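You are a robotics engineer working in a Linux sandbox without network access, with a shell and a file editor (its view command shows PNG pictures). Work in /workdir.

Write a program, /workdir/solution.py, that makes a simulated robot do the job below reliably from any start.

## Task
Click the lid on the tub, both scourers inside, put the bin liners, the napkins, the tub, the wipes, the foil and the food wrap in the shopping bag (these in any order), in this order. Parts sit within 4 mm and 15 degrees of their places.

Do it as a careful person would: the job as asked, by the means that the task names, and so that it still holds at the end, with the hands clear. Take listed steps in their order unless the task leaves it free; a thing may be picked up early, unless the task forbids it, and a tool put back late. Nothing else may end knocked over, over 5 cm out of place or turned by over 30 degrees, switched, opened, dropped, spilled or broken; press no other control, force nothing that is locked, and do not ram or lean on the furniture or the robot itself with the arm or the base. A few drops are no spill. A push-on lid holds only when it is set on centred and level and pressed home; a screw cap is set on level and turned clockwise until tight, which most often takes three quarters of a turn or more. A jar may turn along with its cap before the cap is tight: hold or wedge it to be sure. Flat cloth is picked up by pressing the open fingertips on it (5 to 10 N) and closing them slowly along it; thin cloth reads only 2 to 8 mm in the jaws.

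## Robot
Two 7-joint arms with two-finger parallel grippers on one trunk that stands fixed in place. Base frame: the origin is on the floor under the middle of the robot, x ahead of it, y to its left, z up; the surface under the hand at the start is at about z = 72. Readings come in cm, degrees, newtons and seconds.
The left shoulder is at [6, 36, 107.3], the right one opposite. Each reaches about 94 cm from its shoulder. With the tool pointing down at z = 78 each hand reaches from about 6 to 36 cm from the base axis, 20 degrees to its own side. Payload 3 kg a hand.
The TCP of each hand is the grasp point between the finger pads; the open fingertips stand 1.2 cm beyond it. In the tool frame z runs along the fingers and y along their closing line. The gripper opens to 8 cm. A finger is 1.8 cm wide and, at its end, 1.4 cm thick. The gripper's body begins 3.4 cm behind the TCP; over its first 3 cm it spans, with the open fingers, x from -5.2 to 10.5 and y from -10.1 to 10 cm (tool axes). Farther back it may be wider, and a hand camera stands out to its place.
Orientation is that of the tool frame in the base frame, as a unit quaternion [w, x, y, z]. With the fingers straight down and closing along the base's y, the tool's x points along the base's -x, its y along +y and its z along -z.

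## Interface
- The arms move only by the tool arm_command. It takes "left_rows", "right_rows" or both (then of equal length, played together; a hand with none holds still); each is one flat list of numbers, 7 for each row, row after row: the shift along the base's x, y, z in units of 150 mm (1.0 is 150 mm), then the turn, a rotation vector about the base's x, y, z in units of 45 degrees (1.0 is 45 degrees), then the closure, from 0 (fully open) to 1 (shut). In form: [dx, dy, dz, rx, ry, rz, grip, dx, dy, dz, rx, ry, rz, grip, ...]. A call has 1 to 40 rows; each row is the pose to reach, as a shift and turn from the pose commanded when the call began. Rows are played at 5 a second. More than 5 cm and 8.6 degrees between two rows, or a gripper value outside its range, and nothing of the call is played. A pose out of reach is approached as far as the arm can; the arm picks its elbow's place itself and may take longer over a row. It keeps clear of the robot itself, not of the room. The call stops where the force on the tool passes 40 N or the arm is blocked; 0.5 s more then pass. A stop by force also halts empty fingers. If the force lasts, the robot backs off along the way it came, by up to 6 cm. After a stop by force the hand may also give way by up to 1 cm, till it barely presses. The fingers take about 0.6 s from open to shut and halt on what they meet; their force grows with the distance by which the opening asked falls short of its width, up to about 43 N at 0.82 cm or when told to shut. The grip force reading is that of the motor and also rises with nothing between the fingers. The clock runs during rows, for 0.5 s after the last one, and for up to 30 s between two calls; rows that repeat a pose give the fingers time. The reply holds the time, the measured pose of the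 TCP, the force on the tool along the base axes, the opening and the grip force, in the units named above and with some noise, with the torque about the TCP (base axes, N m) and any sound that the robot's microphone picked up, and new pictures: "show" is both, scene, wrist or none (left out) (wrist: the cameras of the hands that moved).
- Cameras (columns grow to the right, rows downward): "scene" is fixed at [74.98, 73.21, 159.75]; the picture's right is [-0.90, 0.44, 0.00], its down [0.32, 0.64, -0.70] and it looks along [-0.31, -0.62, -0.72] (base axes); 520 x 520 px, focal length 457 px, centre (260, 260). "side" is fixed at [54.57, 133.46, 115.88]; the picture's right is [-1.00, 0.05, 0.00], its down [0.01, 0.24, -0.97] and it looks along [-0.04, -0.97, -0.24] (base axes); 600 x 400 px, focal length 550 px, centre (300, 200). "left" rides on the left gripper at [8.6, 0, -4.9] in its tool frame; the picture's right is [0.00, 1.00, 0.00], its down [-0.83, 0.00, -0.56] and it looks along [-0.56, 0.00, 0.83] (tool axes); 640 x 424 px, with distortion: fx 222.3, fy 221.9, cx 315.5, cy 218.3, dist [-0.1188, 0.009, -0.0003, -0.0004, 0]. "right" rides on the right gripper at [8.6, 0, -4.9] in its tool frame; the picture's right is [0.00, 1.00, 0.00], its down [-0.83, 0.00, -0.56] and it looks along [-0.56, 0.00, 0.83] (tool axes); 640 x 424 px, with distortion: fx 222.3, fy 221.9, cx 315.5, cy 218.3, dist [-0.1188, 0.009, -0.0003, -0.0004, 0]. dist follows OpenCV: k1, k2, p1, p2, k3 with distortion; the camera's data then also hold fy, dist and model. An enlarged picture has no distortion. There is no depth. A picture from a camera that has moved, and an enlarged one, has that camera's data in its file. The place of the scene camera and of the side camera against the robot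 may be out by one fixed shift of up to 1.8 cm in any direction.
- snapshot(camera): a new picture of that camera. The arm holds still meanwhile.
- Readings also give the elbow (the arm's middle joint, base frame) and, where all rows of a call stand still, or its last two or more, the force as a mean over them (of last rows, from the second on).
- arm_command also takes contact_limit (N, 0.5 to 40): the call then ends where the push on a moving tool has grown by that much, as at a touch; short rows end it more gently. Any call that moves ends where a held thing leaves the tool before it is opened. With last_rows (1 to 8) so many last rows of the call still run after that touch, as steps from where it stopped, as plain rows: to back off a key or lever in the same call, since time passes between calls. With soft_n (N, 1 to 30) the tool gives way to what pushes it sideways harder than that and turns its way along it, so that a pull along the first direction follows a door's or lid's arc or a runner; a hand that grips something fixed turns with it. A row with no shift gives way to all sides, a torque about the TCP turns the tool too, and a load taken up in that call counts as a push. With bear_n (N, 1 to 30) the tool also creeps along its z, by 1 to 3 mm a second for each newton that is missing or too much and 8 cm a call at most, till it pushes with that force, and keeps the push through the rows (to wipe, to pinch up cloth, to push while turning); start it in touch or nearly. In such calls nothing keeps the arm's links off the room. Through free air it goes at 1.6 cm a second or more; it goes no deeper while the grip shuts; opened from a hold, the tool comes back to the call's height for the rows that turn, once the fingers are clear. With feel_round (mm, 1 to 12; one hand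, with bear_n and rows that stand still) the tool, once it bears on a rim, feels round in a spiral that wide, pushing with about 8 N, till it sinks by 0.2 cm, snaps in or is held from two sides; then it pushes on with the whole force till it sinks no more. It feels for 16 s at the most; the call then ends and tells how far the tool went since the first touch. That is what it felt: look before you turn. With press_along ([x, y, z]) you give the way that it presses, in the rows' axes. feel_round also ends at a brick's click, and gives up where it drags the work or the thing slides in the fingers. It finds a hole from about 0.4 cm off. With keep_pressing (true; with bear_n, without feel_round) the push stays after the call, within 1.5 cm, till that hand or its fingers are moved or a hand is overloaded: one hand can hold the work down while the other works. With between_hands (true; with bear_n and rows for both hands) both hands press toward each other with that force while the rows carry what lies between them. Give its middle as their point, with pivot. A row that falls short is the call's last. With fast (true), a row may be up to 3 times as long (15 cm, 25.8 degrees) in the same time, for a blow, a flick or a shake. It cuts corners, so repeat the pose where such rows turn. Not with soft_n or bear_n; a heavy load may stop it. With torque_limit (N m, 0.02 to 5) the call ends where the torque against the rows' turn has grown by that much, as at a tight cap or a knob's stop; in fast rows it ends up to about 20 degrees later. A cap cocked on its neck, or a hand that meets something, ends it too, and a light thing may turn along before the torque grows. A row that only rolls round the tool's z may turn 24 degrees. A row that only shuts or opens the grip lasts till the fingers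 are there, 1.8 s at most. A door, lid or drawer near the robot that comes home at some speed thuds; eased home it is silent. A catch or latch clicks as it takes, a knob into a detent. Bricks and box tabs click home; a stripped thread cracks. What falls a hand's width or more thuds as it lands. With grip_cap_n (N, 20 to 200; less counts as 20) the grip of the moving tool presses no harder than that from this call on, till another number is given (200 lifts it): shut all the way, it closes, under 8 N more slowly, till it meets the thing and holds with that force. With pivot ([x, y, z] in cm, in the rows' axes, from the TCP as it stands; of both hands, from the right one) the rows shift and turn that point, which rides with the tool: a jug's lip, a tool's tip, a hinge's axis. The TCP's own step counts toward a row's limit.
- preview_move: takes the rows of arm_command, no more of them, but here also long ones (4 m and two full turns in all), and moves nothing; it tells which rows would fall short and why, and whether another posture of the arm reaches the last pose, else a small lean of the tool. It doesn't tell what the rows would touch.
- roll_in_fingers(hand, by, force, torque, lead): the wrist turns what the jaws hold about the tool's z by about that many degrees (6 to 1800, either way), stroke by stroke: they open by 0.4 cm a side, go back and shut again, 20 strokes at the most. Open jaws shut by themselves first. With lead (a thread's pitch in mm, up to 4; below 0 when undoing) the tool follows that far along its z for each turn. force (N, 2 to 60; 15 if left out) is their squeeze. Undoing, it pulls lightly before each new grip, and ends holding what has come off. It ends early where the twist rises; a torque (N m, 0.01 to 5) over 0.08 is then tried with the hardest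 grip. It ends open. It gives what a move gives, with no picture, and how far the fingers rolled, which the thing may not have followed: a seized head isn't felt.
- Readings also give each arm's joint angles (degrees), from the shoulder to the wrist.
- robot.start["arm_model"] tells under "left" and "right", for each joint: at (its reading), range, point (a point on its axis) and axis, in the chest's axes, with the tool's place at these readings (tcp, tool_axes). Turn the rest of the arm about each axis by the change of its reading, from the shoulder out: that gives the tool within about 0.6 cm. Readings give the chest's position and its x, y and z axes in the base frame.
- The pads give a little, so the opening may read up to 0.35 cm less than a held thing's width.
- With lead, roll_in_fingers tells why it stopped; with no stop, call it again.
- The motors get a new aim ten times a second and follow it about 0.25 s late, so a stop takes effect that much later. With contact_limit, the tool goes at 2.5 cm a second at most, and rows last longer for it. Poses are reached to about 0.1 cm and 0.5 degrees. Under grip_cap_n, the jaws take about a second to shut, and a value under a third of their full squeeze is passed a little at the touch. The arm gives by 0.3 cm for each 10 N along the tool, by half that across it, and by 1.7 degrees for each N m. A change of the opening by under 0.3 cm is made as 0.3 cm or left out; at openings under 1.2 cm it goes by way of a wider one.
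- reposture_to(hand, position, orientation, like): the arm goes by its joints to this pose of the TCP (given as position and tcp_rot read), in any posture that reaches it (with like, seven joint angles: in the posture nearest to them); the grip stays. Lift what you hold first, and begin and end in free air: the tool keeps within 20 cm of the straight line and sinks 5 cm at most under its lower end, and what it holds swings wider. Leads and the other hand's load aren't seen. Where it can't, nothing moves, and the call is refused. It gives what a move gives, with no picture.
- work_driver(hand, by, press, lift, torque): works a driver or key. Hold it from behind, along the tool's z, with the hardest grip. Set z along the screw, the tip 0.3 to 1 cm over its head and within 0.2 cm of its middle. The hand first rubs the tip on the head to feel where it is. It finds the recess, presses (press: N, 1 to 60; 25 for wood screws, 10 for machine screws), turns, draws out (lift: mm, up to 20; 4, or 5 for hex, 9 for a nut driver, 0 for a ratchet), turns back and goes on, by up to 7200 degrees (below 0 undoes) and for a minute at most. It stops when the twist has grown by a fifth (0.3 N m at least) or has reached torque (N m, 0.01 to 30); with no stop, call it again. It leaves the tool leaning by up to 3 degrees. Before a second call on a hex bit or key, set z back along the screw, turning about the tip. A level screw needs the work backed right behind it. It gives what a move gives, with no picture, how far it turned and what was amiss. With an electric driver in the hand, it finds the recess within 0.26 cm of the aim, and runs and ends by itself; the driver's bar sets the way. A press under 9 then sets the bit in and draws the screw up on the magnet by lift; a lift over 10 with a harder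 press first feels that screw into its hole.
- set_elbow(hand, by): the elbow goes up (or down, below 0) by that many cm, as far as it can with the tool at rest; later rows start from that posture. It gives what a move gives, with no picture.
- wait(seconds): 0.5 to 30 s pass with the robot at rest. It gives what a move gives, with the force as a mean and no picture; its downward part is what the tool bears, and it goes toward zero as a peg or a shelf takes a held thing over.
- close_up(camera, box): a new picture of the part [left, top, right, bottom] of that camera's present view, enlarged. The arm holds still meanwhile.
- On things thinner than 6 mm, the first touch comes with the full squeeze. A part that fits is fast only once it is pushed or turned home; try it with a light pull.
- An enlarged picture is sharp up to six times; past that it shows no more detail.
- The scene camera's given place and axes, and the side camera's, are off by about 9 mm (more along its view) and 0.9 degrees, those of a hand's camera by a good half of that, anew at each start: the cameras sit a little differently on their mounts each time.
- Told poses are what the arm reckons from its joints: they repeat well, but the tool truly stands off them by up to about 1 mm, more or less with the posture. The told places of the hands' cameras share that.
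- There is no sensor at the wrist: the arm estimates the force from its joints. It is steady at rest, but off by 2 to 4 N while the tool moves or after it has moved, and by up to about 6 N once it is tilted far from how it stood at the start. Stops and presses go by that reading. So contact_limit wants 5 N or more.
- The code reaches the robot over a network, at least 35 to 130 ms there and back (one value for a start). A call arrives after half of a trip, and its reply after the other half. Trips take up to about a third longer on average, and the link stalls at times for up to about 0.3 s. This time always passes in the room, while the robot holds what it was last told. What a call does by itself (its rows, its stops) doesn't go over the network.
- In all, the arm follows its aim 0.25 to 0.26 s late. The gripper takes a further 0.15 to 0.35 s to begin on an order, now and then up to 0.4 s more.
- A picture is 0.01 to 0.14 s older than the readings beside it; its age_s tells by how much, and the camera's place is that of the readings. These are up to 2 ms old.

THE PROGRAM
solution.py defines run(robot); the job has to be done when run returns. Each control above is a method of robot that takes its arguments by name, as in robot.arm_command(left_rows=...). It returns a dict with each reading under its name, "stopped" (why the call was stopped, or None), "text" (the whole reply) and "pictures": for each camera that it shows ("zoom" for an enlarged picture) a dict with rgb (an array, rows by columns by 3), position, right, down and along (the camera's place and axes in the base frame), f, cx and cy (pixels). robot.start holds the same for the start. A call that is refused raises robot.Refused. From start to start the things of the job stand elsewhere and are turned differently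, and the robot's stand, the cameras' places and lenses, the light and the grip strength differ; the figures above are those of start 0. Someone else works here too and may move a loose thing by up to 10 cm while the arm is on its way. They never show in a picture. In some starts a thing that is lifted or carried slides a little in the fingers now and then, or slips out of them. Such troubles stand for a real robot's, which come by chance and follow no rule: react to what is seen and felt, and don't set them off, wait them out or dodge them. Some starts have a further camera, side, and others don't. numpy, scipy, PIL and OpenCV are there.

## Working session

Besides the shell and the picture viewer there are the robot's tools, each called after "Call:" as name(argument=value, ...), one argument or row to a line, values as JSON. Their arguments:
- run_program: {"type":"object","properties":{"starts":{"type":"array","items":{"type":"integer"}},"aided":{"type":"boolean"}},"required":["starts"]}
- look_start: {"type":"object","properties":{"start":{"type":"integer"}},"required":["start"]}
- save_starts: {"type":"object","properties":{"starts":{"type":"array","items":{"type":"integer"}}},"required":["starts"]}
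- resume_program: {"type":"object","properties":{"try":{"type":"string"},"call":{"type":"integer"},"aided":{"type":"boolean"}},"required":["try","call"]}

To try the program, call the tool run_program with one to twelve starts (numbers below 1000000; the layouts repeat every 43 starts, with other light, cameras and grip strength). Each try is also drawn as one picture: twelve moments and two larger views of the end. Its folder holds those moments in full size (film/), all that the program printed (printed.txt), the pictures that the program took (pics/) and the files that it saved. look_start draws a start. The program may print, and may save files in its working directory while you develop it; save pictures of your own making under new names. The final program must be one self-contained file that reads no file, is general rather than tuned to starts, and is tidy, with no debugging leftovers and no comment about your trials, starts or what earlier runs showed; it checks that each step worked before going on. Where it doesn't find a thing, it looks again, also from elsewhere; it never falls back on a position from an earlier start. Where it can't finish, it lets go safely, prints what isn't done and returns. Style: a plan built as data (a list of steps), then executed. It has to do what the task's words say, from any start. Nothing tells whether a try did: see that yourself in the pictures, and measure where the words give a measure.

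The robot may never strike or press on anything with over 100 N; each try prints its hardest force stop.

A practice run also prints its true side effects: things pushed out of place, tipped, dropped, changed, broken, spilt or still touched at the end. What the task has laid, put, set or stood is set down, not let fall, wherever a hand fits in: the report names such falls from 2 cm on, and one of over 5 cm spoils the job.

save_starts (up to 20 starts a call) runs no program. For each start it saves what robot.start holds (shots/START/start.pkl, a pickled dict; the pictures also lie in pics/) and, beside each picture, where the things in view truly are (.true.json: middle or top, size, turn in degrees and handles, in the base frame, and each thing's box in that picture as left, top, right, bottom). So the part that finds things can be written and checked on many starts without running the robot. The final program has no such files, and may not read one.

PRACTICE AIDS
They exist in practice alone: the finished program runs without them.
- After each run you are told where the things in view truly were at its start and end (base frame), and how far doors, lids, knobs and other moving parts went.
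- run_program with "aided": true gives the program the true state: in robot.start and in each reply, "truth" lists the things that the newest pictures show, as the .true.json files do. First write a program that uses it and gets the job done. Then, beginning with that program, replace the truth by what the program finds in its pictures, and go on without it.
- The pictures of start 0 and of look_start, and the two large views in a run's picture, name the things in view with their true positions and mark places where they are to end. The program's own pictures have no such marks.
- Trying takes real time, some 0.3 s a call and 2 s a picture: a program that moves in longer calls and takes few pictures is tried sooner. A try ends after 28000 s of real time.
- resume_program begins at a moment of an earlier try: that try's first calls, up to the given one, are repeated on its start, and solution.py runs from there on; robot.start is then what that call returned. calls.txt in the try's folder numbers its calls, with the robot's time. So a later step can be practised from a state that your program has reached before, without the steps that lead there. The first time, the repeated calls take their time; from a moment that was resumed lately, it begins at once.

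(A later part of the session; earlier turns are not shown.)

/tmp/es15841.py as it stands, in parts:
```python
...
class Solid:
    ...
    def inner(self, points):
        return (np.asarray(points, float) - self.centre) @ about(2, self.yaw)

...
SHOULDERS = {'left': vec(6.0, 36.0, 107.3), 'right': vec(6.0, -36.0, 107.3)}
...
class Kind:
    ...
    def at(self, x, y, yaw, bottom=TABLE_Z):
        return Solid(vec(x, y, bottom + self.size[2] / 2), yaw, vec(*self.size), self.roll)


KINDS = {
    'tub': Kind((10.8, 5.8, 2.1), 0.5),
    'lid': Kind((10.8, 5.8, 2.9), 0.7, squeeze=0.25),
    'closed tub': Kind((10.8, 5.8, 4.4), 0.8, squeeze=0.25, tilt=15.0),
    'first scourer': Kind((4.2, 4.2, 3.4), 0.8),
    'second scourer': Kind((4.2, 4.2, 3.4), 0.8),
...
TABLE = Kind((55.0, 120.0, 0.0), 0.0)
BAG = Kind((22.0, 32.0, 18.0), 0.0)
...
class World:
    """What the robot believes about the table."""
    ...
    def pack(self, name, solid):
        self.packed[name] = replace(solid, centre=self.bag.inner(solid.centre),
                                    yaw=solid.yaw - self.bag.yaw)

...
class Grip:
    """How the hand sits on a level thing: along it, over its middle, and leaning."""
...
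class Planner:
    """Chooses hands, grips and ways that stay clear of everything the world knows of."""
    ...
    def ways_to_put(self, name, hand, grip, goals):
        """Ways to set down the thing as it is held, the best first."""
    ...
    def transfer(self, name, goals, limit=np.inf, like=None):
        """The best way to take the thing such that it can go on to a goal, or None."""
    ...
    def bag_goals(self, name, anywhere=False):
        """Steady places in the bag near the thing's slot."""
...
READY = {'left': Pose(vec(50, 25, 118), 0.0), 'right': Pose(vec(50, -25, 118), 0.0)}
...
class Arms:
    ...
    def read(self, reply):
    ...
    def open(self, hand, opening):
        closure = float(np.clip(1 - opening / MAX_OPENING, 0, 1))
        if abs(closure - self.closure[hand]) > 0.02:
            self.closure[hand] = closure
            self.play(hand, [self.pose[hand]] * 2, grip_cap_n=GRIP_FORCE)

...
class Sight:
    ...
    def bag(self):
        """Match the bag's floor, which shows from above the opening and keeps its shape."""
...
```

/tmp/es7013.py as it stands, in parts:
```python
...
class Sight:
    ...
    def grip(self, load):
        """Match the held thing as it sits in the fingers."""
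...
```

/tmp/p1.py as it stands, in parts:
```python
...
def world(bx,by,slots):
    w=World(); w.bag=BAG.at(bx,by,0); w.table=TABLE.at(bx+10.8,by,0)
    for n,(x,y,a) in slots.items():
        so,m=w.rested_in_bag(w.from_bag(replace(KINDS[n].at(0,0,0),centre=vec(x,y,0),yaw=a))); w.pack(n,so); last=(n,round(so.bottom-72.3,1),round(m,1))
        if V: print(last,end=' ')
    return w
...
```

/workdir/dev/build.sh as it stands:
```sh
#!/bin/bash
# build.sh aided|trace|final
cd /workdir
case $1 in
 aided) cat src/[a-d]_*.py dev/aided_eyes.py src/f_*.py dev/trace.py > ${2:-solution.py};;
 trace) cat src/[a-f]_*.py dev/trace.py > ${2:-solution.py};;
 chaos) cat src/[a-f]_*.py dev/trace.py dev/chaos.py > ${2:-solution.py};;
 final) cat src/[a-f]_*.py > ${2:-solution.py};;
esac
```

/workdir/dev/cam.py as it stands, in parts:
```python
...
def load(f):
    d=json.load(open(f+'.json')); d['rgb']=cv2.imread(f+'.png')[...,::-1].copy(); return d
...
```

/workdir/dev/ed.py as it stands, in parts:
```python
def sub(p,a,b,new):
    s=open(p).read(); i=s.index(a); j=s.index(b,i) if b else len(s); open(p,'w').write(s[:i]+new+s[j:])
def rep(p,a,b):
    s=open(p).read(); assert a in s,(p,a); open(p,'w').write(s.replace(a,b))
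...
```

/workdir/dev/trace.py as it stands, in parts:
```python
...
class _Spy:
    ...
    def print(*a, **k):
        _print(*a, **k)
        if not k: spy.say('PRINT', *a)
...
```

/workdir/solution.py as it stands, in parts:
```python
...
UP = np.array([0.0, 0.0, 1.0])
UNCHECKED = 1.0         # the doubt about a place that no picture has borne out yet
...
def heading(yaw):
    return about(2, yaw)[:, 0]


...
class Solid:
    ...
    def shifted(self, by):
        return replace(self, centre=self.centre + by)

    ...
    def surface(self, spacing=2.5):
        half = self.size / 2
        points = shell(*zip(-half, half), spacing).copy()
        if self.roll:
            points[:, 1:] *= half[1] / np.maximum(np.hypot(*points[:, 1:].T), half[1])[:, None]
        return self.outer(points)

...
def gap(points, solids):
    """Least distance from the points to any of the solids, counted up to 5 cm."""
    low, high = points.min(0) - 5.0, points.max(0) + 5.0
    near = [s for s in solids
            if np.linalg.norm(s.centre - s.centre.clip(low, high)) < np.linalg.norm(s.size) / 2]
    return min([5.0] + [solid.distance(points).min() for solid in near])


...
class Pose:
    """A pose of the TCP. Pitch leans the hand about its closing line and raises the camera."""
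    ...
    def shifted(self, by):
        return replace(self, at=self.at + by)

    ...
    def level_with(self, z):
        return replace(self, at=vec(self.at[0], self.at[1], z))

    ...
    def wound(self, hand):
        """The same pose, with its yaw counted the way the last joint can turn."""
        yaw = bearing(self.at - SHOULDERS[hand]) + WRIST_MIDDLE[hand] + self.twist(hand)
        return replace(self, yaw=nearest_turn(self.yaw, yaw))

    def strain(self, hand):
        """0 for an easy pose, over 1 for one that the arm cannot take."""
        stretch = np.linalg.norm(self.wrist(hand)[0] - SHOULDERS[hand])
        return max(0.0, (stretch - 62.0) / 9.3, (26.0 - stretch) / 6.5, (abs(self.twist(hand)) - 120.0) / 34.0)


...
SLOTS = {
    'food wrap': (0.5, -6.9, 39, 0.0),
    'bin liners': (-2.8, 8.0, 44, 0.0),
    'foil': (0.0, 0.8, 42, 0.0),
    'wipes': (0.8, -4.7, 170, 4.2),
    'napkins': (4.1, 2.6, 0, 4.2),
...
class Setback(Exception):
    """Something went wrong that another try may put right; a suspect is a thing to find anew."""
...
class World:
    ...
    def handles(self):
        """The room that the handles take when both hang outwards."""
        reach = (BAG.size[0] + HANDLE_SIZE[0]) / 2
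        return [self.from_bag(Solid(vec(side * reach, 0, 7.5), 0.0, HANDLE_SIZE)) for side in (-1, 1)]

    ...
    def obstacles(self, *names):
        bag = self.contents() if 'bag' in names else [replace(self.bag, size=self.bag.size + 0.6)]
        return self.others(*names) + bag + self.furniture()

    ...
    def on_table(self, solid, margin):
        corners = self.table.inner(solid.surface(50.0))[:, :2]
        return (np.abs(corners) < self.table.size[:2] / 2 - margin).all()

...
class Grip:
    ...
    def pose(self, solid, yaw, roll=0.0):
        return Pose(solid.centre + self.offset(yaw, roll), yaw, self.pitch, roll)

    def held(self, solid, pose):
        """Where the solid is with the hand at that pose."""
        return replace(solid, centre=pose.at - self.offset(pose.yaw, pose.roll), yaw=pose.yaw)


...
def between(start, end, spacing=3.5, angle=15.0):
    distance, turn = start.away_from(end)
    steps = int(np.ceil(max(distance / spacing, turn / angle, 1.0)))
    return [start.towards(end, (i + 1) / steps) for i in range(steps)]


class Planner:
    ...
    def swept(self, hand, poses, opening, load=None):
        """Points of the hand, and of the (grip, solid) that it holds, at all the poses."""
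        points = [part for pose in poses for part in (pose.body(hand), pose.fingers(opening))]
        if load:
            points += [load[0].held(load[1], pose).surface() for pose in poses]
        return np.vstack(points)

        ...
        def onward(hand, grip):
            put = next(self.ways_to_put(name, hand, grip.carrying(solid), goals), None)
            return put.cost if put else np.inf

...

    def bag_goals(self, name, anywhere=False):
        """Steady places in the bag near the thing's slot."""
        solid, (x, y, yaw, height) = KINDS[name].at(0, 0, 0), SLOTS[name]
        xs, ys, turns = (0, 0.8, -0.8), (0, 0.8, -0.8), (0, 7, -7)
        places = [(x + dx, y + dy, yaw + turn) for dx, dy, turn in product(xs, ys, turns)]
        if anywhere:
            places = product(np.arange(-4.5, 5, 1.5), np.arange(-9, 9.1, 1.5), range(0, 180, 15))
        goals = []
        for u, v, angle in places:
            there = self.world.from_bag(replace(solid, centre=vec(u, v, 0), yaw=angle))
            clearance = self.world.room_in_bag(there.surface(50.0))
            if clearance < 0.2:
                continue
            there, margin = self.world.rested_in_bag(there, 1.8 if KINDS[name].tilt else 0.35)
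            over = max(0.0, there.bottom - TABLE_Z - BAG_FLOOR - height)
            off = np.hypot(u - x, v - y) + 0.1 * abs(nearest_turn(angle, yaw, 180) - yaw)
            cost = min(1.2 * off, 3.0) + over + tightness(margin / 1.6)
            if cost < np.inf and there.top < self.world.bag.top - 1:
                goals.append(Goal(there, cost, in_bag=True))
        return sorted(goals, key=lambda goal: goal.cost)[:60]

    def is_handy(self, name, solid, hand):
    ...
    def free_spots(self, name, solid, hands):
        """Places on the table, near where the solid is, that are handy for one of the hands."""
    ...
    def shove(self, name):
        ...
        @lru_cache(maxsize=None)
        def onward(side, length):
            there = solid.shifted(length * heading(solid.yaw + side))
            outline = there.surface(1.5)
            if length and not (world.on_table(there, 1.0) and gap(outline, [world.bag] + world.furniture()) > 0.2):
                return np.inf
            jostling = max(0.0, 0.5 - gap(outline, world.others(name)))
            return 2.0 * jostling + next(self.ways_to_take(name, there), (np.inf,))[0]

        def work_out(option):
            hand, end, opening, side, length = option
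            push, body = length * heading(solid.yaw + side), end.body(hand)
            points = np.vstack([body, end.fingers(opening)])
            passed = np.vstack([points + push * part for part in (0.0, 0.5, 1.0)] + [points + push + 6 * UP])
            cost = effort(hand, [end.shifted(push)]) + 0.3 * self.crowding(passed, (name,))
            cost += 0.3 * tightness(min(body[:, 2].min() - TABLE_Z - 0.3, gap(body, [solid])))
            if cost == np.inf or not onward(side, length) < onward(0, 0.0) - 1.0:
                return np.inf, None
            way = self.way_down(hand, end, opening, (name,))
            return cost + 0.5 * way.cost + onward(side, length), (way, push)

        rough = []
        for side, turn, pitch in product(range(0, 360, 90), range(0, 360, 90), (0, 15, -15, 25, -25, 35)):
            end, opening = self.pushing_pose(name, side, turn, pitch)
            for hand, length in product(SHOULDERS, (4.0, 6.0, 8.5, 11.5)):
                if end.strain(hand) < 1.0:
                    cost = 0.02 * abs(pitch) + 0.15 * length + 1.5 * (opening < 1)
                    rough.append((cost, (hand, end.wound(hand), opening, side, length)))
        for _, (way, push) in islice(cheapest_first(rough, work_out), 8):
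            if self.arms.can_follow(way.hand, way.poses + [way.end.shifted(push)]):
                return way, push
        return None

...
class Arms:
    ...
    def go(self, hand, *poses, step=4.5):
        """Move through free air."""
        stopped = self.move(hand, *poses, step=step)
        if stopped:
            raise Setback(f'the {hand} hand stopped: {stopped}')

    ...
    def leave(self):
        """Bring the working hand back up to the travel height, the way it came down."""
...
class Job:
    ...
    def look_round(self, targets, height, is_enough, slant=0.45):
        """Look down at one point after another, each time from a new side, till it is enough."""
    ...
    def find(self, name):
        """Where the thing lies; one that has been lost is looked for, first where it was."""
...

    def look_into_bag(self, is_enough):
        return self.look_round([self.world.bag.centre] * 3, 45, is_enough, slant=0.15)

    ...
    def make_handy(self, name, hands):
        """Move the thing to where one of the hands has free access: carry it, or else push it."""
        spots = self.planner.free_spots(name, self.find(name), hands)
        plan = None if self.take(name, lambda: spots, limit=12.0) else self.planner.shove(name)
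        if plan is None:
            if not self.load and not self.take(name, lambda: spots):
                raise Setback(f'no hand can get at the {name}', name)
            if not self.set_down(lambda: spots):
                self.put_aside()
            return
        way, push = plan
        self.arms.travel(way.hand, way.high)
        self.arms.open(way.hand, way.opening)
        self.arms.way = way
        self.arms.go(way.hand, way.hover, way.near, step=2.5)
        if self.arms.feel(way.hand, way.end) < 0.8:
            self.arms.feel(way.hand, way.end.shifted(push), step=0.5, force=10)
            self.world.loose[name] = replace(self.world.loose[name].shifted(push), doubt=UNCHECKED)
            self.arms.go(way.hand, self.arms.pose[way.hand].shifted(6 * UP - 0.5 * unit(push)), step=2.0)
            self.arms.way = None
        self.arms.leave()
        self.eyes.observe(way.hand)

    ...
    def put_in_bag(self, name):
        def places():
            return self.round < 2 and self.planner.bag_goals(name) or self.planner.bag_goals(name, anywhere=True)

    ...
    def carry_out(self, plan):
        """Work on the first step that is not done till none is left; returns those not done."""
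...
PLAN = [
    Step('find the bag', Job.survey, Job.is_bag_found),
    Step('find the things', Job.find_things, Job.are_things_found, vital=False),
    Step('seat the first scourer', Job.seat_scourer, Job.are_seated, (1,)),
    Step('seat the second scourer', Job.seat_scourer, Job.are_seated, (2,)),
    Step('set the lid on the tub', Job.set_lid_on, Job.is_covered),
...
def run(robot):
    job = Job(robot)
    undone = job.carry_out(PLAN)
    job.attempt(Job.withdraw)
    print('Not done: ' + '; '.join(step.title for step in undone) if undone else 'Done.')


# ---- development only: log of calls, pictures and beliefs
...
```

View /tmp/a.png

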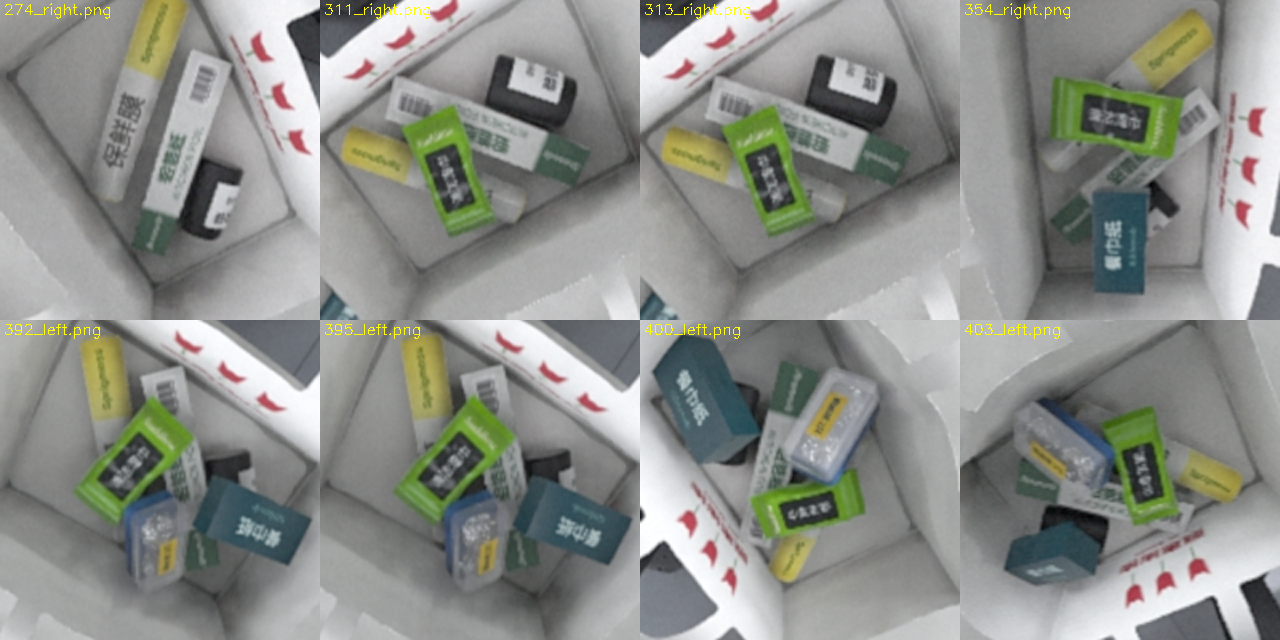

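```bash
cd /workdir; export OMP_NUM_THREADS=1; grep "placement" runs/073_start12345/log.txt | tail -12 | cut -c1-130; cat > /tmp/nap.py <<'E'
NOVIS=1
exec(open('/workdir/dev/vis.py').read())
class FA:
    working='right'; pose=dict(READY)
    def can_follow(s,h,p): return True
w=World(); w.bag=BAG.at(62.0,6.2,0); w.table=TABLE.at(72.5,6,0)
for n,(x,y,yaw,b) in {'food wrap':(61.3,.7,36,72.1),'bin liners':(58.3,14.9,45,72.1),'foil':(60.4,8.6,44,72.1),'wipes':(61.7,2.9,float(sys.argv[1]),76.2)}.items(): w.pack(n,KINDS[n].at(x,y,yaw,b))
w.loose['napkins']=KINDS['napkins'].at(70.4,-21.5,-71)
P=Planner(w,FA())
for anyw in(False,True):
    G=P.bag_goals('napkins',anyw); print('anywhere',anyw,len(G))
    for g in G[:6]: print('   goal',w.bag.inner(g.solid.centre),g.solid.yaw,round(g.cost,2))
    for h in SHOULDERS:
        for pitch in(0,15,-15):
            for way in islice(P.ways_to_put('napkins',h,Grip(0,.7,pitch),G),1): print(' ',h,pitch,round(way.cost,2),w.bag.inner(way.goal.solid.centre),way.goal.solid.yaw,round(way.goal.cost,2))
    t=P.transfer('napkins',G); print(' transfer',t and (t.hand,t.cost,t.grip))
E
python3 /tmp/nap.py 170; python3 - <<'E'
import pickle
S=pickle.load(open('/workdir/runs/073_start12345/shots.pkl','rb')); s=S[-1]
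print(s['bag']['centre'],{n:(x['centre'].round(1),round(x['yaw'])) for n,x in s['packed'].items()})
E
```

```text
#151 t=205.0 placement 0.1s food wrap right c1.7 [62.9  1.1 75. ] y39 p0 r0 o4.9 1.2 step[-0.1  1.8]
#155 t=212.1 placement 0.0s food wrap right c1.4 [62.9  1.1 75. ] y39 p0 r0 o4.9 1.2 step[-0.1  1.8]
#187 t=257.6 placement 0.2s bin liners left c3.8 [59.8 13.4 75.5] y-136 p0 r-10 o5.9 0.0 step[ 0.6 -2.2]
#191 t=262.9 placement 0.2s bin liners left c3.6 [59.8 13.4 75.5] y-136 p0 r-10 o5.9 0.0 step[ 0.6 -2.2]
#224 t=306.5 placement 0.0s foil right c4.9 [58.8  5.9 75.6] y42 p15 r0 o4.9 -3.0 step[ 0.2 -0.5]
#228 t=311.1 placement 0.0s foil right c4.8 [58.8  5.9 75.6] y42 p15 r0 o4.9 -3.0 step[ 0.2 -0.5]
#260 t=349.0 placement 0.0s wipes right c1.3 [62.6  2.3 78.5] y-10 p0 r0 o6.6 0.0 step[0. 0.]
#264 t=354.2 placement 0.0s wipes right c1.1 [62.6  2.3 78.5] y-10 p0 r0 o6.6 0.0 step[0. 0.]
#296 t=389.0 placement 0.0s napkins right c5.7 [69.   8.6 79.6] y0 p-15 r0 o6.3 3.0 step[-1.2 -0.8]
#300 t=393.9 placement 0.0s napkins right c5.5 [69.   8.6 79.6] y0 p-15 r0 o6.3 3.0 step[-1.2 -0.8]
#333 t=429.6 placement 0.0s closed tub left c0.8 [62.8  4.8 86. ] y45 p-15 r0 o6.5 -0.36 step[-0.2  0.1]
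#337 t=436.1 placement 0.0s closed tub left c0.4 [62.8  4.8 86. ] y45 p-15 r0 o6.5 -0.36 step[-0.2  0.1]
anywhere False 9
   goal [ 4.1  2.6 -2.6] -7 0.9
   goal [ 4.1  3.4 -2.6] 0 0.96
   goal [ 3.3  3.4 -2.6] 0 1.36
   goal [ 4.9  3.4 -2.6] 0 1.68
   goal [ 3.3  2.6 -2.6] -7 1.8
   goal [ 4.1  3.4 -2.6] 7 1.8
  left 0 5.36 [ 4.9  3.4 -2.6] 0 1.68
  left -15 5.5 [ 4.9  3.4 -2.6] 0 1.68
  right 0 5.5 [ 4.9  3.4 -2.6] 0 1.68
  right -15 5.54 [ 4.9  3.4 -2.6] 0 1.68
 transfer ('right', np.float64(5.013629670327284), Grip(along=1.2, rise=np.float64(0.7000000000000002), pitch=0, tilt=0.0))
anywhere True 60
   goal [ 4.5  3.  -2.6] 0 0.77
   goal [ 3.   3.  -2.6] 0 1.4
   goal [ 4.5  3.  -2.6] 165 2.53
   goal [ 1.5  6.  -2.6] 60 3.0
   goal [ 3.   3.  -2.6] 165 3.0
   goal [ 4.5  4.5 -2.6] 135 3.0
  left 0 4.12 [ 0.    6.   -2.26] 45 3.14
  left 15 3.96 [ 1.5  6.  -2.6] 45 3.3
  left -15 3.79 [ 1.5  6.  -2.6] 45 3.3
  right 0 4.17 [ 0.    6.   -2.26] 45 3.14
  right 15 4.3 [ 1.5  6.  -2.6] 45 3.3
  right -15 3.84 [ 1.5  6.  -2.6] 45 3.3
 transfer ('right', np.float64(4.404625053146583), Grip(along=-1.2, rise=np.float64(0.7000000000000002), pitch=0, tilt=0.0))
[61.87638884  6.05180944 81.        ] {'food wrap': (array([62. ,  0.4, 74.4]), 39), 'bin liners': (array([60. , 13.4, 74.9]), 42), 'foil': (array([61. ,  7.7, 74.4]), 42), 'wipes': (array([62.5,  2.3, 78.1]), 168), 'napkins': (array([66. ,  8.7, 78.9]), 3), 'closed tub': (array([64.1,  5.8, 83.2]), 45)}
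```

```bash
cd /workdir; cat dev/chaos.py; cat dev/resume.py; cat dev/ed.py
```

```text
# ---- development only: lets go of the load at random moments
class _Chaos:
    load = None; left = 0; count = Counter(); rng = None
_play0 = Arms.play
def _play(self, hand, poses, **o):
    job, C = self.robot.job, _Chaos
    if job.load and not o and poses:
        C.rng = C.rng or np.random.default_rng(int(abs(self.robot.start['left_position'][0]) * 1000) + int(self.robot.start['pictures']['left']['rgb'].sum()) % 1000)
        if job.load is not C.load:
            C.load = job.load; C.left = C.rng.integers(4, 32) if C.rng.random() < 0.45 and C.count[job.load.name] < 1 else 10 ** 9
        if C.left < len(poses):
            n = C.left; C.left = 10 ** 9; C.count[job.load.name] += 1; poses = (poses + poses[-1:] * 3)[:n + 4]
            rows = self.rows(hand, poses); self.closure[hand] = c = max(0.0, 1 - (self.width(hand) + 2.0) / 8)
            for i in range(n, len(poses)): rows[hand + '_rows'][7 * i + 6] = c
            self.read(self.robot.arm_command(**rows)); print('CHAOS', job.load.name, poses[n + 2].at.round())
            return 'the held thing left the tool'
        C.left -= len(poses)
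    return _play0(self, hand, poses, **o)
Arms.play = _play
# resume.py RUN_START CALL ['python code run before the plan, with job'] [until-step-title]: builds solution.py that goes on from that shot
import sys,os,pickle,numpy as np
d,k=sys.argv[1],int(sys.argv[2]); code=sys.argv[3] if len(sys.argv)>3 else 'pass'; until=sys.argv[4] if len(sys.argv)>4 else None
S=pickle.load(open(f"/workdir/runs/{d.replace('_','_start')}/shots.pkl",'rb')); s=[x for x in S if x['n']<=k][-1]
s={a:b for a,b in s.items() if a not in('truth','cam')}; s['mounts']={x['hand']:x['mount'] for x in S if 'mount' in x}
os.system('/workdir/dev/build.sh trace')
body='\n'.join('        '+l for l in code.split('\n'))
open('/workdir/solution.py','a').write(f'''
_S = _pickle.loads({pickle.dumps(s)!r})
def _run(robot):
    job = Job(robot); w = job.world; s = _S; robot.job = job; robot.step = 'resume'
    w.table = Solid(**s['table']); w.bag = Solid(**s['bag']); w.loose = {{n: Solid(**x) for n, x in s['loose'].items()}}; w.seated = dict(s['seated']); w.covered = s['covered']
    for n, x in s['packed'].items(): w.pack(n, Solid(**x))
    if w.covered and 'lid' not in w.loose: job.arms.sounds = ['snap']
    w.drooping = [] if w.packed else None
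    job.arms.working = hand = s['hand']; arms = job.arms
    for h, m in s['mounts'].items(): job.eyes.mountings[h] = [m] * 5
    arms.closure[hand] = 1 - arms.width(hand) / 8
    if s['load']:
        n = s['load'][0]; job.load = Load(n, KINDS[n].at(0, 0, 0), Grip(**s['load'][1]))
        arms.closure[hand] = 1.0 if KINDS[n].squeeze is None else 1 - (KINDS[n].size[1] - KINDS[n].squeeze) / 8
    def drop(x, y, yaw=None, z=98.0):
        p = arms.pose[hand]; arms.go(hand, p.level_with(98.0))
        arms.go(hand, replace(p, at=w.bag.outer([x, y, z - w.bag.centre[2]]), yaw=p.yaw if yaw is None else nearest_turn(yaw, p.yaw, 180)))
        arms.open(hand, 8.0); arms.go(hand, arms.pose[hand].level_with(99.0)); job.attempt(Job.recover)
    if True:
{body}
    plan = PLAN if not {until!r} else PLAN[:1 + [x.title for x in PLAN].index({until!r})]
    undone = job.carry_out(plan)
    job.attempt(Job.withdraw)
    print('Not done: ' + '; '.join(step.title for step in undone) if undone else 'Done.')
''')
print('resume at',s['n'],s['step'],'load',s['load'])
def sub(p,a,b,new):
    s=open(p).read(); i=s.index(a); j=s.index(b,i) if b else len(s); open(p,'w').write(s[:i]+new+s[j:])
def rep(p,a,b):
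    s=open(p).read(); assert a in s,(p,a); open(p,'w').write(s.replace(a,b))
G,W,P,A,E,J=['/workdir/src/'+n+'.py' for n in('a_geometry','b_world','c_planner','d_arms','e_eyes','f_job')]
```

```bash
cd /workdir; export OMP_NUM_THREADS=1; python3 - <<'E'
exec(open('dev/ed.py').read())
# veering pushes
rep(P,'''        def onward(side, length):
            there = solid.shifted(length * heading(solid.yaw + side))''','''        def onward(course, length):
            there = solid.shifted(length * heading(solid.yaw + course))''')
rep(P,'''            hand, end, opening, side, length = option
            push, body = length * heading(solid.yaw + side), end.body(hand)''','''            hand, end, opening, course, length = option
            push, body = length * heading(solid.yaw + course), end.body(hand)''')
rep(P,'not onward(side, length) < onward(0, 0.0)','not onward(course, length) < onward(0, 0.0)')
rep(P,'0.5 * way.cost + onward(side, length)','0.5 * way.cost + onward(course, length)')
rep(P,'''            for hand, length in product(SHOULDERS, (4.0, 6.0, 8.5, 11.5)):
                if end.strain(hand) < 1.0:
                    cost = 0.02 * abs(pitch) + 0.15 * length + 1.5 * (opening < 1)
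                    rough.append((cost, (hand, end.wound(hand), opening, side, length)))''','''            for hand, length, veer in product(SHOULDERS, (4.0, 6.0, 8.5, 11.5), (0, 20, -20)):
                if end.strain(hand) < 1.0:
                    cost = 0.02 * abs(pitch) + 0.15 * length + 1.5 * (opening < 1) + 0.08 * abs(veer)
                    rough.append((cost, (hand, end.wound(hand), opening, side + veer, length)))''')
# widening slots
sub(P,'    def bag_goals(self, name, anywhere=False):','        goals = []\n        for u, v, angle','''    def bag_goals(self, name, leeway):
        """Steady places in the bag: close to the thing's slot (leeway 0), round about it (1) or anywhere (2)."""
        solid, (x, y, yaw, height) = KINDS[name].at(0, 0, 0), SLOTS[name]
        steps = range(-3, 4) if leeway else (0, 1, -1)
        places = [(x + 0.8 * i, y + 0.8 * j, yaw + 7 * k) for i, j, k in product(steps, repeat=3)]
        if leeway > 1:
            places = product(np.arange(-4.5, 5, 1.5), np.arange(-9, 9.1, 1.5), range(0, 180, 15))
''')
rep(P,'''        return sorted(goals, key=lambda goal: goal.cost)[:60]
''','''        if not goals and leeway < 2:
            return self.bag_goals(name, leeway + 1)
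        return sorted(goals, key=lambda goal: goal.cost)[:60]
''')
rep(J,"return self.round < 2 and self.planner.bag_goals(name) or self.planner.bag_goals(name, anywhere=True)","return self.planner.bag_goals(name, leeway=self.round)")
# close look
rep(J,'''    def look_into_bag(self, is_enough):''','''    def inspect(self, name):
        """Place the thing exactly, from close by; on a later try afresh and at another slant."""
        loose, solid = self.world.loose, self.find(name)
        if self.round:
            loose[name] = replace(solid, doubt=UNCHECKED)
        self.look_round([solid.centre] * 2, 30, lambda: name not in loose or loose[name].doubt < 0.3,
                        slant=0.15 * (1 + self.round % 3))
        return self.find(name)

    def look_into_bag(self, is_enough):''')
rep(J,"spots = self.planner.free_spots(name, self.find(name), hands)\n        plan","spots = self.planner.free_spots(name, self.inspect(name), hands)\n        plan")
rep(J,'''    undone = job.carry_out(PLAN)
''','''    undone = job.carry_out(PLAN)
    if undone and not job.load:
        # What was hemmed in or hidden may be free, now that other things are gone.
        undone = job.carry_out(PLAN)
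''')
E
cat > dev/tumble.py <<'E'

# ---- development only: drops a thing rolled over, to see it on its other faces
_bring0 = Job.bring; _tumbles = Counter()
def _bring(self, goals):
    name, hand, a = self.load.name, self.arms.working, self.arms
    if _tumbles[name] < TUMBLE.get(name, 0) and goals() and goals()[0].in_bag:
        _tumbles[name] += 1
        here = self.load.grip.held(self.load.solid, a.pose[hand]); a.leave()
        for g in self.planner.free_spots(name, here, (hand,)):
            if gap(g.solid.surface(), self.world.obstacles(name)) < 4.9 or not self.world.on_table(g.solid, 8.0): continue
            for flip, roll in product((0, 180), (TUMBLE_ROLL,)):
                p = Pose(g.solid.centre * [1, 1, 0] + 81.5 * UP, g.solid.yaw + flip, 0.0, roll * self.load.facing).wound(hand)
                hi = replace(p, roll=0.0).level_with(98.0); mid = p.level_with(98.0)
                if p.strain(hand) < .9 and gap(self.planner.swept(hand, between(mid, p) + [mid], 8.0), self.world.obstacles() + self.world.handles()) > 1.0 and a.can_follow(hand, [hi, mid, p]):
                    a.go(hand, hi, mid, p); a.open(hand, 8.0); a.go(hand, mid, hi); print('TUMBLE', name, p.at.round()); raise Setback('tumbled')
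    return _bring0(self, goals)
Job.bring = _bring
E
dev/build.sh trace; cat dev/tumble.py >> solution.py; echo "TUMBLE={'foil':1}; TUMBLE_ROLL=62; TRIES=2" >> solution.py; python3 -c "import ast;ast.parse(open('solution.py').read())"
```

```text
(no output)
```

Call:
run_program(
  starts=[34567,90123,81],
  aided=true,
)

```text
start 34567: the program ran to its end; ended at 745 s after 508 calls; force stops 0; side effects: none; picture: runs/075_start34567/film.png
truly, at the start (base frame, cm): tub middle [43.1, 12.1, 73.0], turned 23.0 degrees; steel scourer middle [57.8, 3.0, 73.7], turned 45.0 degrees; steel scourer middle [30.3, 13.7, 73.7], turned -59.0 degrees; tub lid middle [56.5, 27.0, 73.4], turned 38.0 degrees; bin liners middle [77.0, 5.7, 74.6], turned -172.0 degrees; shopping bag middle [42.4, -14.0, 79.2]; napkins middle [71.2, -36.4, 74.1], turned 43.0 degrees; wipes middle [53.4, -60.5, 73.6], turned 73.0 degrees; foil middle [29.8, -49.8, 74.1], turned -93.0 degrees; food wrap middle [43.1, -44.5, 74.1], turned -146.0 degrees
truly, at the end (base frame, cm): tub middle [36.5, -12.2, 74.7], turned -165.0 degrees; steel scourer middle [38.6, -10.9, 75.5], turned -175.0 degrees; steel scourer middle [33.8, -12.1, 75.4], turned 65.0 degrees; tub lid middle [36.2, -11.2, 76.1], turned -165.0 degrees; bin liners middle [36.7, -3.6, 74.6], turned 131.0 degrees; shopping bag middle [41.7, -13.9, 79.4]; napkins middle [45.5, -8.9, 74.7]; wipes middle [40.3, -18.0, 75.7]; foil middle [42.1, -14.0, 79.2], turned -154.0 degrees; food wrap middle [42.3, -21.9, 74.2], turned -51.0 degrees
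Setback: the right hand stopped: stopped in row 7 (right hand): the held thing left the tool; the commanded pose is now the measured one
Setback: the right hand stopped: stopped in row 1 (right hand): the held thing left the tool; the commanded pose is now the measured one
Set down in the bag, but not to be made out there: the closed tub
Done.
end 744.5

start 90123: the program ran to its end; ended at 692 s after 439 calls; force stops 0; side effects: none; picture: runs/075_start90123/film.png
truly, at the start (base frame, cm): tub middle [43.1, 12.1, 73.0], turned 23.0 degrees; steel scourer middle [57.8, 2.9, 73.7], turned 45.0 degrees; steel scourer middle [30.3, 13.7, 73.7], turned -59.0 degrees; tub lid middle [56.5, 27.0, 73.4], turned 38.0 degrees; bin liners middle [77.0, 5.7, 74.6], turned -172.0 degrees; shopping bag middle [42.4, -14.0, 79.2]; napkins middle [71.2, -36.4, 74.1], turned 43.0 degrees; wipes middle [53.4, -60.5, 73.6], turned 73.0 degrees; foil middle [29.8, -49.8, 74.1], turned -93.0 degrees; food wrap middle [43.0, -44.5, 74.1], turned -146.0 degrees
truly, at the end (base frame, cm): tub middle [43.4, -14.8, 81.0], turned 41.0 degrees; steel scourer middle [41.6, -16.6, 81.9], turned 29.0 degrees; steel scourer middle [45.2, -13.4, 82.2], turned -80.0 degrees; tub lid middle [43.4, -15.0, 82.8], turned 41.0 degrees; bin liners middle [77.1, -5.1, 74.6], turned -163.0 degrees; shopping bag middle [41.7, -13.7, 79.3]; napkins middle [45.8, -10.4, 78.3]; wipes middle [42.2, -18.4, 77.8]; foil middle [41.2, -12.3, 74.2], turned 41.0 degrees; food wrap middle [43.0, -19.8, 74.2], turned -51.0 degrees
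Setback: the place of the tub has changed
Setback: no hand can get at the bin liners
Setback: no hand can get at the bin liners
TUMBLE foil [ 38. -48.  82.]
Setback: tumbled
Setback: no hand can get at the bin liners
Setback: no hand can get at the bin liners
Not done: bag the bin liners
end 692.2

start 81: the program ran to its end; ended at 605 s after 455 calls; force stops 0; side effects: none; picture: runs/075_start81/film.png
truly, at the start (base frame, cm): tub middle [43.1, 12.1, 73.0], turned 23.0 degrees; steel scourer middle [57.8, 3.0, 73.7], turned 45.0 degrees; steel scourer middle [30.3, 13.7, 73.7], turned -59.0 degrees; tub lid middle [56.5, 27.0, 73.4], turned 38.0 degrees; bin liners middle [77.0, 5.7, 74.6], turned -172.0 degrees; shopping bag middle [42.4, -14.0, 79.2]; napkins middle [71.2, -36.4, 74.1], turned 43.0 degrees; wipes middle [53.4, -60.5, 73.6], turned 73.0 degrees; foil middle [29.8, -49.8, 74.1], turned -93.0 degrees; food wrap middle [43.1, -44.5, 74.1], turned -146.0 degrees
truly, at the end (base frame, cm): tub middle [39.1, -13.7, 75.8], turned -178.0 degrees; steel scourer middle [41.1, -12.9, 77.2], turned 172.0 degrees; steel scourer middle [36.4, -13.1, 75.9], turned 48.0 degrees; tub lid middle [38.7, -12.7, 77.3], turned -178.0 degrees; bin liners middle [37.4, -4.2, 74.6], turned 132.0 degrees; shopping bag middle [41.3, -14.0, 79.3]; napkins middle [44.7, -7.4, 74.9]; wipes middle [40.1, -18.5, 75.7]; foil middle [38.6, -6.6, 79.5], turned -153.0 degrees; food wrap middle [42.2, -22.4, 74.2], turned -53.0 degrees
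Setback: the right hand stopped: stopped in row 6 (right hand): the held thing left the tool; the commanded pose is now the measured one
TUMBLE foil [ 40. -48.  82.]
Setback: tumbled
Set down in the bag, but not to be made out there: the foil
Done.
end 604.9
```

```bash
cd /workdir; for r in 34567 81 90123; do echo "== $r"; awk '/put_in_bag \[.bin liners/{p=1} /put_in_bag \[.wipes/{p=0} p' runs/075_start$r/log.txt | grep "transfer.*c[0-9]\|shove\|placement\|PRINT\|stopped\|=====\|GRIP\|REPOST" | cut -c1-170 | awk '!s[$3 $5 $6 $7 $8 $9]++ || /PRINT/' | head -24; done
```

```text
== 34567
#206 t=278.1 ===== put_in_bag ['bin liners']
#212 t=297.5 shove 5.1s bin liners left c0.0 [76.2 11.7 76.4] y8 p0 r0 o0.5 None step[0. 0.] [ -2.4 -11.2   0. ]
#223 t=358.4 shove 37.3s bin liners right c4.5 [ 76.3 -11.4  76.4] y10 p0 r0 o0.5 None step[0. 0.] [-1.9 11.3  0. ]
#235 t=394.7 transfer 5.3s bin liners left c5.3 [74.5  7.2 75.2] y-84 p-15 r20 o5.8 -1.2 step[-1.2 -0.1]
#240 t=403.1 transfer 0.7s bin liners left c4.2 [74.5  7.3 75.2] y-84 p-15 r20 o5.8 -1.2 step[-1.2 -0.1]
#244 t=407.0 transfer 0.2s bin liners left c3.9 [74.4  7.4 75.2] y-83 p-15 r20 o5.9 -1.2 step[-1.2 -0.1]
#253 t=421.6 placement 0.1s bin liners left c0.3 [69.7  5.5 75.2] y-90 p-15 r0 o7.8 -1.2 step[0. 0.]
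#268 t=444.0 REPOSTURE left [18.1, -19.4, -3.4, 123.2, -1.6, 76.1, 15.4] None
#269 t=444.0 transfer 3.1s bin liners left c1.6 [68.6  4.3 75.2] y-90 p0 r0 o7.8 0.0 step[0. 0.]
#274 t=448.6 transfer 0.2s bin liners left c1.7 [68.6  4.3 75.2] y-90 p0 r0 o7.8 0.0 step[0. 0.]
#287 t=463.4 placement 0.1s bin liners left c1.6 [39.1 -6.1 75.5] y-136 p0 r-20 o5.9 0.0 step[ 0.4 -1.2]
#291 t=467.8 placement 0.1s bin liners left c1.4 [39.1 -6.1 75.5] y-136 p0 r-20 o5.9 0.0 step[ 0.4 -1.2]
#294 t=474.7 l 10 [39.11, -6.13, 75.64] F [-0.6, -0.5, 2.6] w 5.08 ff 19.3 q [36, 39, 16, 112, -11, 51, -78] {'contact_limit': 8} stopped in row 9 (left hand): the force 
#302 t=482.6 ===== put_in_bag ['foil']
#306 t=489.2 transfer 0.9s foil right c2.5 [ 29.8 -51.   75.3] y-93 p0 r0 o6.8 1.2 step[8. 0.]
#311 t=494.7 transfer 0.1s foil right c2.0 [ 29.7 -51.1  75.3] y-93 p0 r0 o6.8 1.2 step[8. 0.]
#315 t=497.2 transfer 0.1s foil right c1.9 [ 29.8 -51.1  75.3] y-93 p0 r0 o6.8 1.2 step[8. 0.]
#326 t=517.4 r 17 [38.14, -48.06, 98.0] F [1.3, 0.9, -1.6] w 3.31 ff 0.1 q [-54, -13, 38, 142, -2, 76, 71]  heard: thud stopped in row 7 (right hand): the held thing left
#326 t=517.4 PRINT Setback: the right hand stopped: stopped in row 7 (right hand): the held thing left the tool; the commanded pose is now the measured one
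#326 t=517.4 ===== recover []
#333 t=522.1 transfer 0.7s foil right c1.5 [ 32.3 -47.2  75.3] y-83 p0 r0 o6.8 0.0 step[8. 0.]
#337 t=526.0 transfer 0.1s foil right c1.5 [ 32.2 -47.1  75.3] y-83 p0 r0 o6.8 0.0 step[8. 0.]
#341 t=528.5 transfer 0.1s foil right c1.4 [ 32.3 -47.1  75.3] y-84 p0 r0 o6.8 0.0 step[8. 0.]
#349 t=542.9 placement 0.0s foil right c0.5 [ 41.7 -13.3  75.6] y42 p0 r0 o4.9 0.0 step[0. 0.]
== 81
#203 t=266.4 ===== put_in_bag ['bin liners']
#208 t=275.3 shove 12.5s bin liners left c0.3 [78.  -0.8 76.4] y7 p-15 r0 o0.5 None step[0. 0.] [-2.8  5.3  0. ]
#218 t=311.5 transfer 2.4s bin liners left c4.9 [75.9 10.7 75.2] y-87 p0 r20 o5.8 0.0 step[-1.2 -0.1]
#223 t=320.8 transfer 0.2s bin liners left c4.6 [75.9 10.7 75.2] y-87 p0 r20 o5.8 0.0 step[-1.2 -0.1]
#227 t=324.4 transfer 0.2s bin liners left c4.6 [76.  10.6 75.2] y-88 p0 r20 o5.8 0.0 step[-1.2 -0. ]
#236 t=337.5 placement 0.1s bin liners left c1.6 [39.  -6.2 75.5] y-136 p0 r-20 o5.9 0.0 step[ 0.4 -1.2]
#240 t=342.0 placement 0.1s bin liners left c1.4 [39.  -6.2 75.5] y-136 p0 r-20 o5.9 0.0 step[ 0.4 -1.2]
#243 t=348.7 l 10 [39.11, -6.23, 75.54] F [1.9, -2.1, 0.6] w 5.09 ff 19.7 q [40, 39, 12, 112, -8, 51, -79] {'contact_limit': 8} stopped in row 9 (left hand): the force on
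#251 t=356.2 ===== put_in_bag ['foil']
#256 t=363.2 transfer 0.7s foil right c2.8 [ 29.6 -50.9  75.3] y-93 p0 r0 o6.8 1.2 step[8. 0.]
#261 t=368.2 transfer 0.1s foil right c2.2 [ 29.7 -50.9  75.3] y-93 p0 r0 o6.8 1.2 step[8. 0.]
#265 t=370.6 transfer 0.0s foil right c2.1 [ 29.7 -50.9  75.3] y-93 p0 r0 o6.8 1.2 step[8. 0.]
#273 t=383.6 r 6 [37.4, -50.82, 82.36] F [0.3, 1.3, 1.0] w 1.97 ff 0.1 q [-56, 2, 30, 165, -5, 13, 71]  stopped in row 6 (right hand): the held thing left the tool; the c
#273 t=383.6 PRINT Setback: the right hand stopped: stopped in row 6 (right hand): the held thing left the tool; the commanded pose is now the measured one
#273 t=383.6 ===== recover []
#282 t=391.8 transfer 0.1s foil right c0.9 [ 35.1 -49.7  75.3] y-93 p0 r0 o6.8 0.0 step[0. 0.]
#286 t=395.1 transfer 0.0s foil right c0.8 [ 35.1 -49.7  75.3] y-93 p0 r0 o6.8 0.0 step[0. 0.]
#302 t=422.4 PRINT TUMBLE foil [ 40. -48.  82.]
#302 t=422.4 PRINT Setback: tumbled
== 90123
#220 t=286.4 ===== put_in_bag ['bin liners']
#226 t=307.7 shove 6.4s bin liners left c0.0 [76.  11.5 76.4] y8 p0 r0 o0.5 None step[0. 0.] [ -2.4 -11.3   0. ]
#230 t=321.2 l 12 [76.14, 11.49, 78.49] F [-0.6, 0.3, 1.3] w 0.55 ff 0.1 q [45, 65, -39, 72, 43, 57, 8] {'contact_limit': 8} stopped in row 8 (left hand): the force on th
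#233 t=323.8 shove 5.6s bin liners left c0.0 [76.2 11.7 76.4] y8 p0 r0 o0.5 None step[0. 0.] [ -2.4 -11.2   0. ]
#244 t=365.6 shove 1.8s bin liners None None
#244 t=365.6 PRINT Setback: no hand can get at the bin liners
#244 t=365.6 ===== recover []
#258 t=406.3 PRINT Setback: no hand can get at the bin liners
#260 t=425.6 ===== put_in_bag ['foil']
#262 t=425.6 transfer 0.8s foil right c2.6 [ 29.5 -51.   75.3] y-93 p0 r0 o6.8 1.2 step[8. 0.]
#266 t=431.3 transfer 0.0s foil right c2.4 [ 29.6 -50.9  75.3] y-93 p0 r0 o6.8 1.2 step[8. 0.]
#270 t=434.4 transfer 0.1s foil right c2.3 [ 29.6 -50.9  75.3] y-93 p0 r0 o6.8 1.2 step[8. 0.]
#283 t=461.2 PRINT TUMBLE foil [ 38. -48.  82.]
#283 t=461.2 PRINT Setback: tumbled
#289 t=465.5 transfer 0.2s foil right c1.2 [ 35.7 -46.9  75.3] y-91 p0 r0 o6.8 0.0 step[0. 0.]
#293 t=469.6 transfer 0.0s foil right c1.1 [ 35.7 -46.9  75.3] y-91 p0 r0 o6.8 0.0 step[0. 0.]
#297 t=472.4 transfer 0.0s foil right c1.0 [ 35.8 -47.   75.3] y-91 p0 r0 o6.8 0.0 step[0. 0.]
#305 t=485.1 placement 0.0s foil right c1.0 [ 41.2 -12.8  75.6] y41 p0 r0 o4.9 0.0 step[-0.  -0.2]
#309 t=491.6 placement 0.0s foil right c0.7 [ 41.2 -12.8  75.6] y41 p0 r0 o4.9 0.0 step[-0.  -0.2]
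#312 t=499.1 r 10 [41.3, -12.76, 75.32] F [-2.2, -1.3, 0.9] w 4.13 ff 18.2 q [4, 26, 21, 146, -44, 13, 24] {'contact_limit': 8} stopped in row 10 (right hand): the force 
#432 t=640.7 PRINT Setback: no hand can get at the bin liners
#437 t=666.4 PRINT Setback: no hand can get at the bin liners
#439 t=692.2 PRINT Not done: bag the bin liners
```

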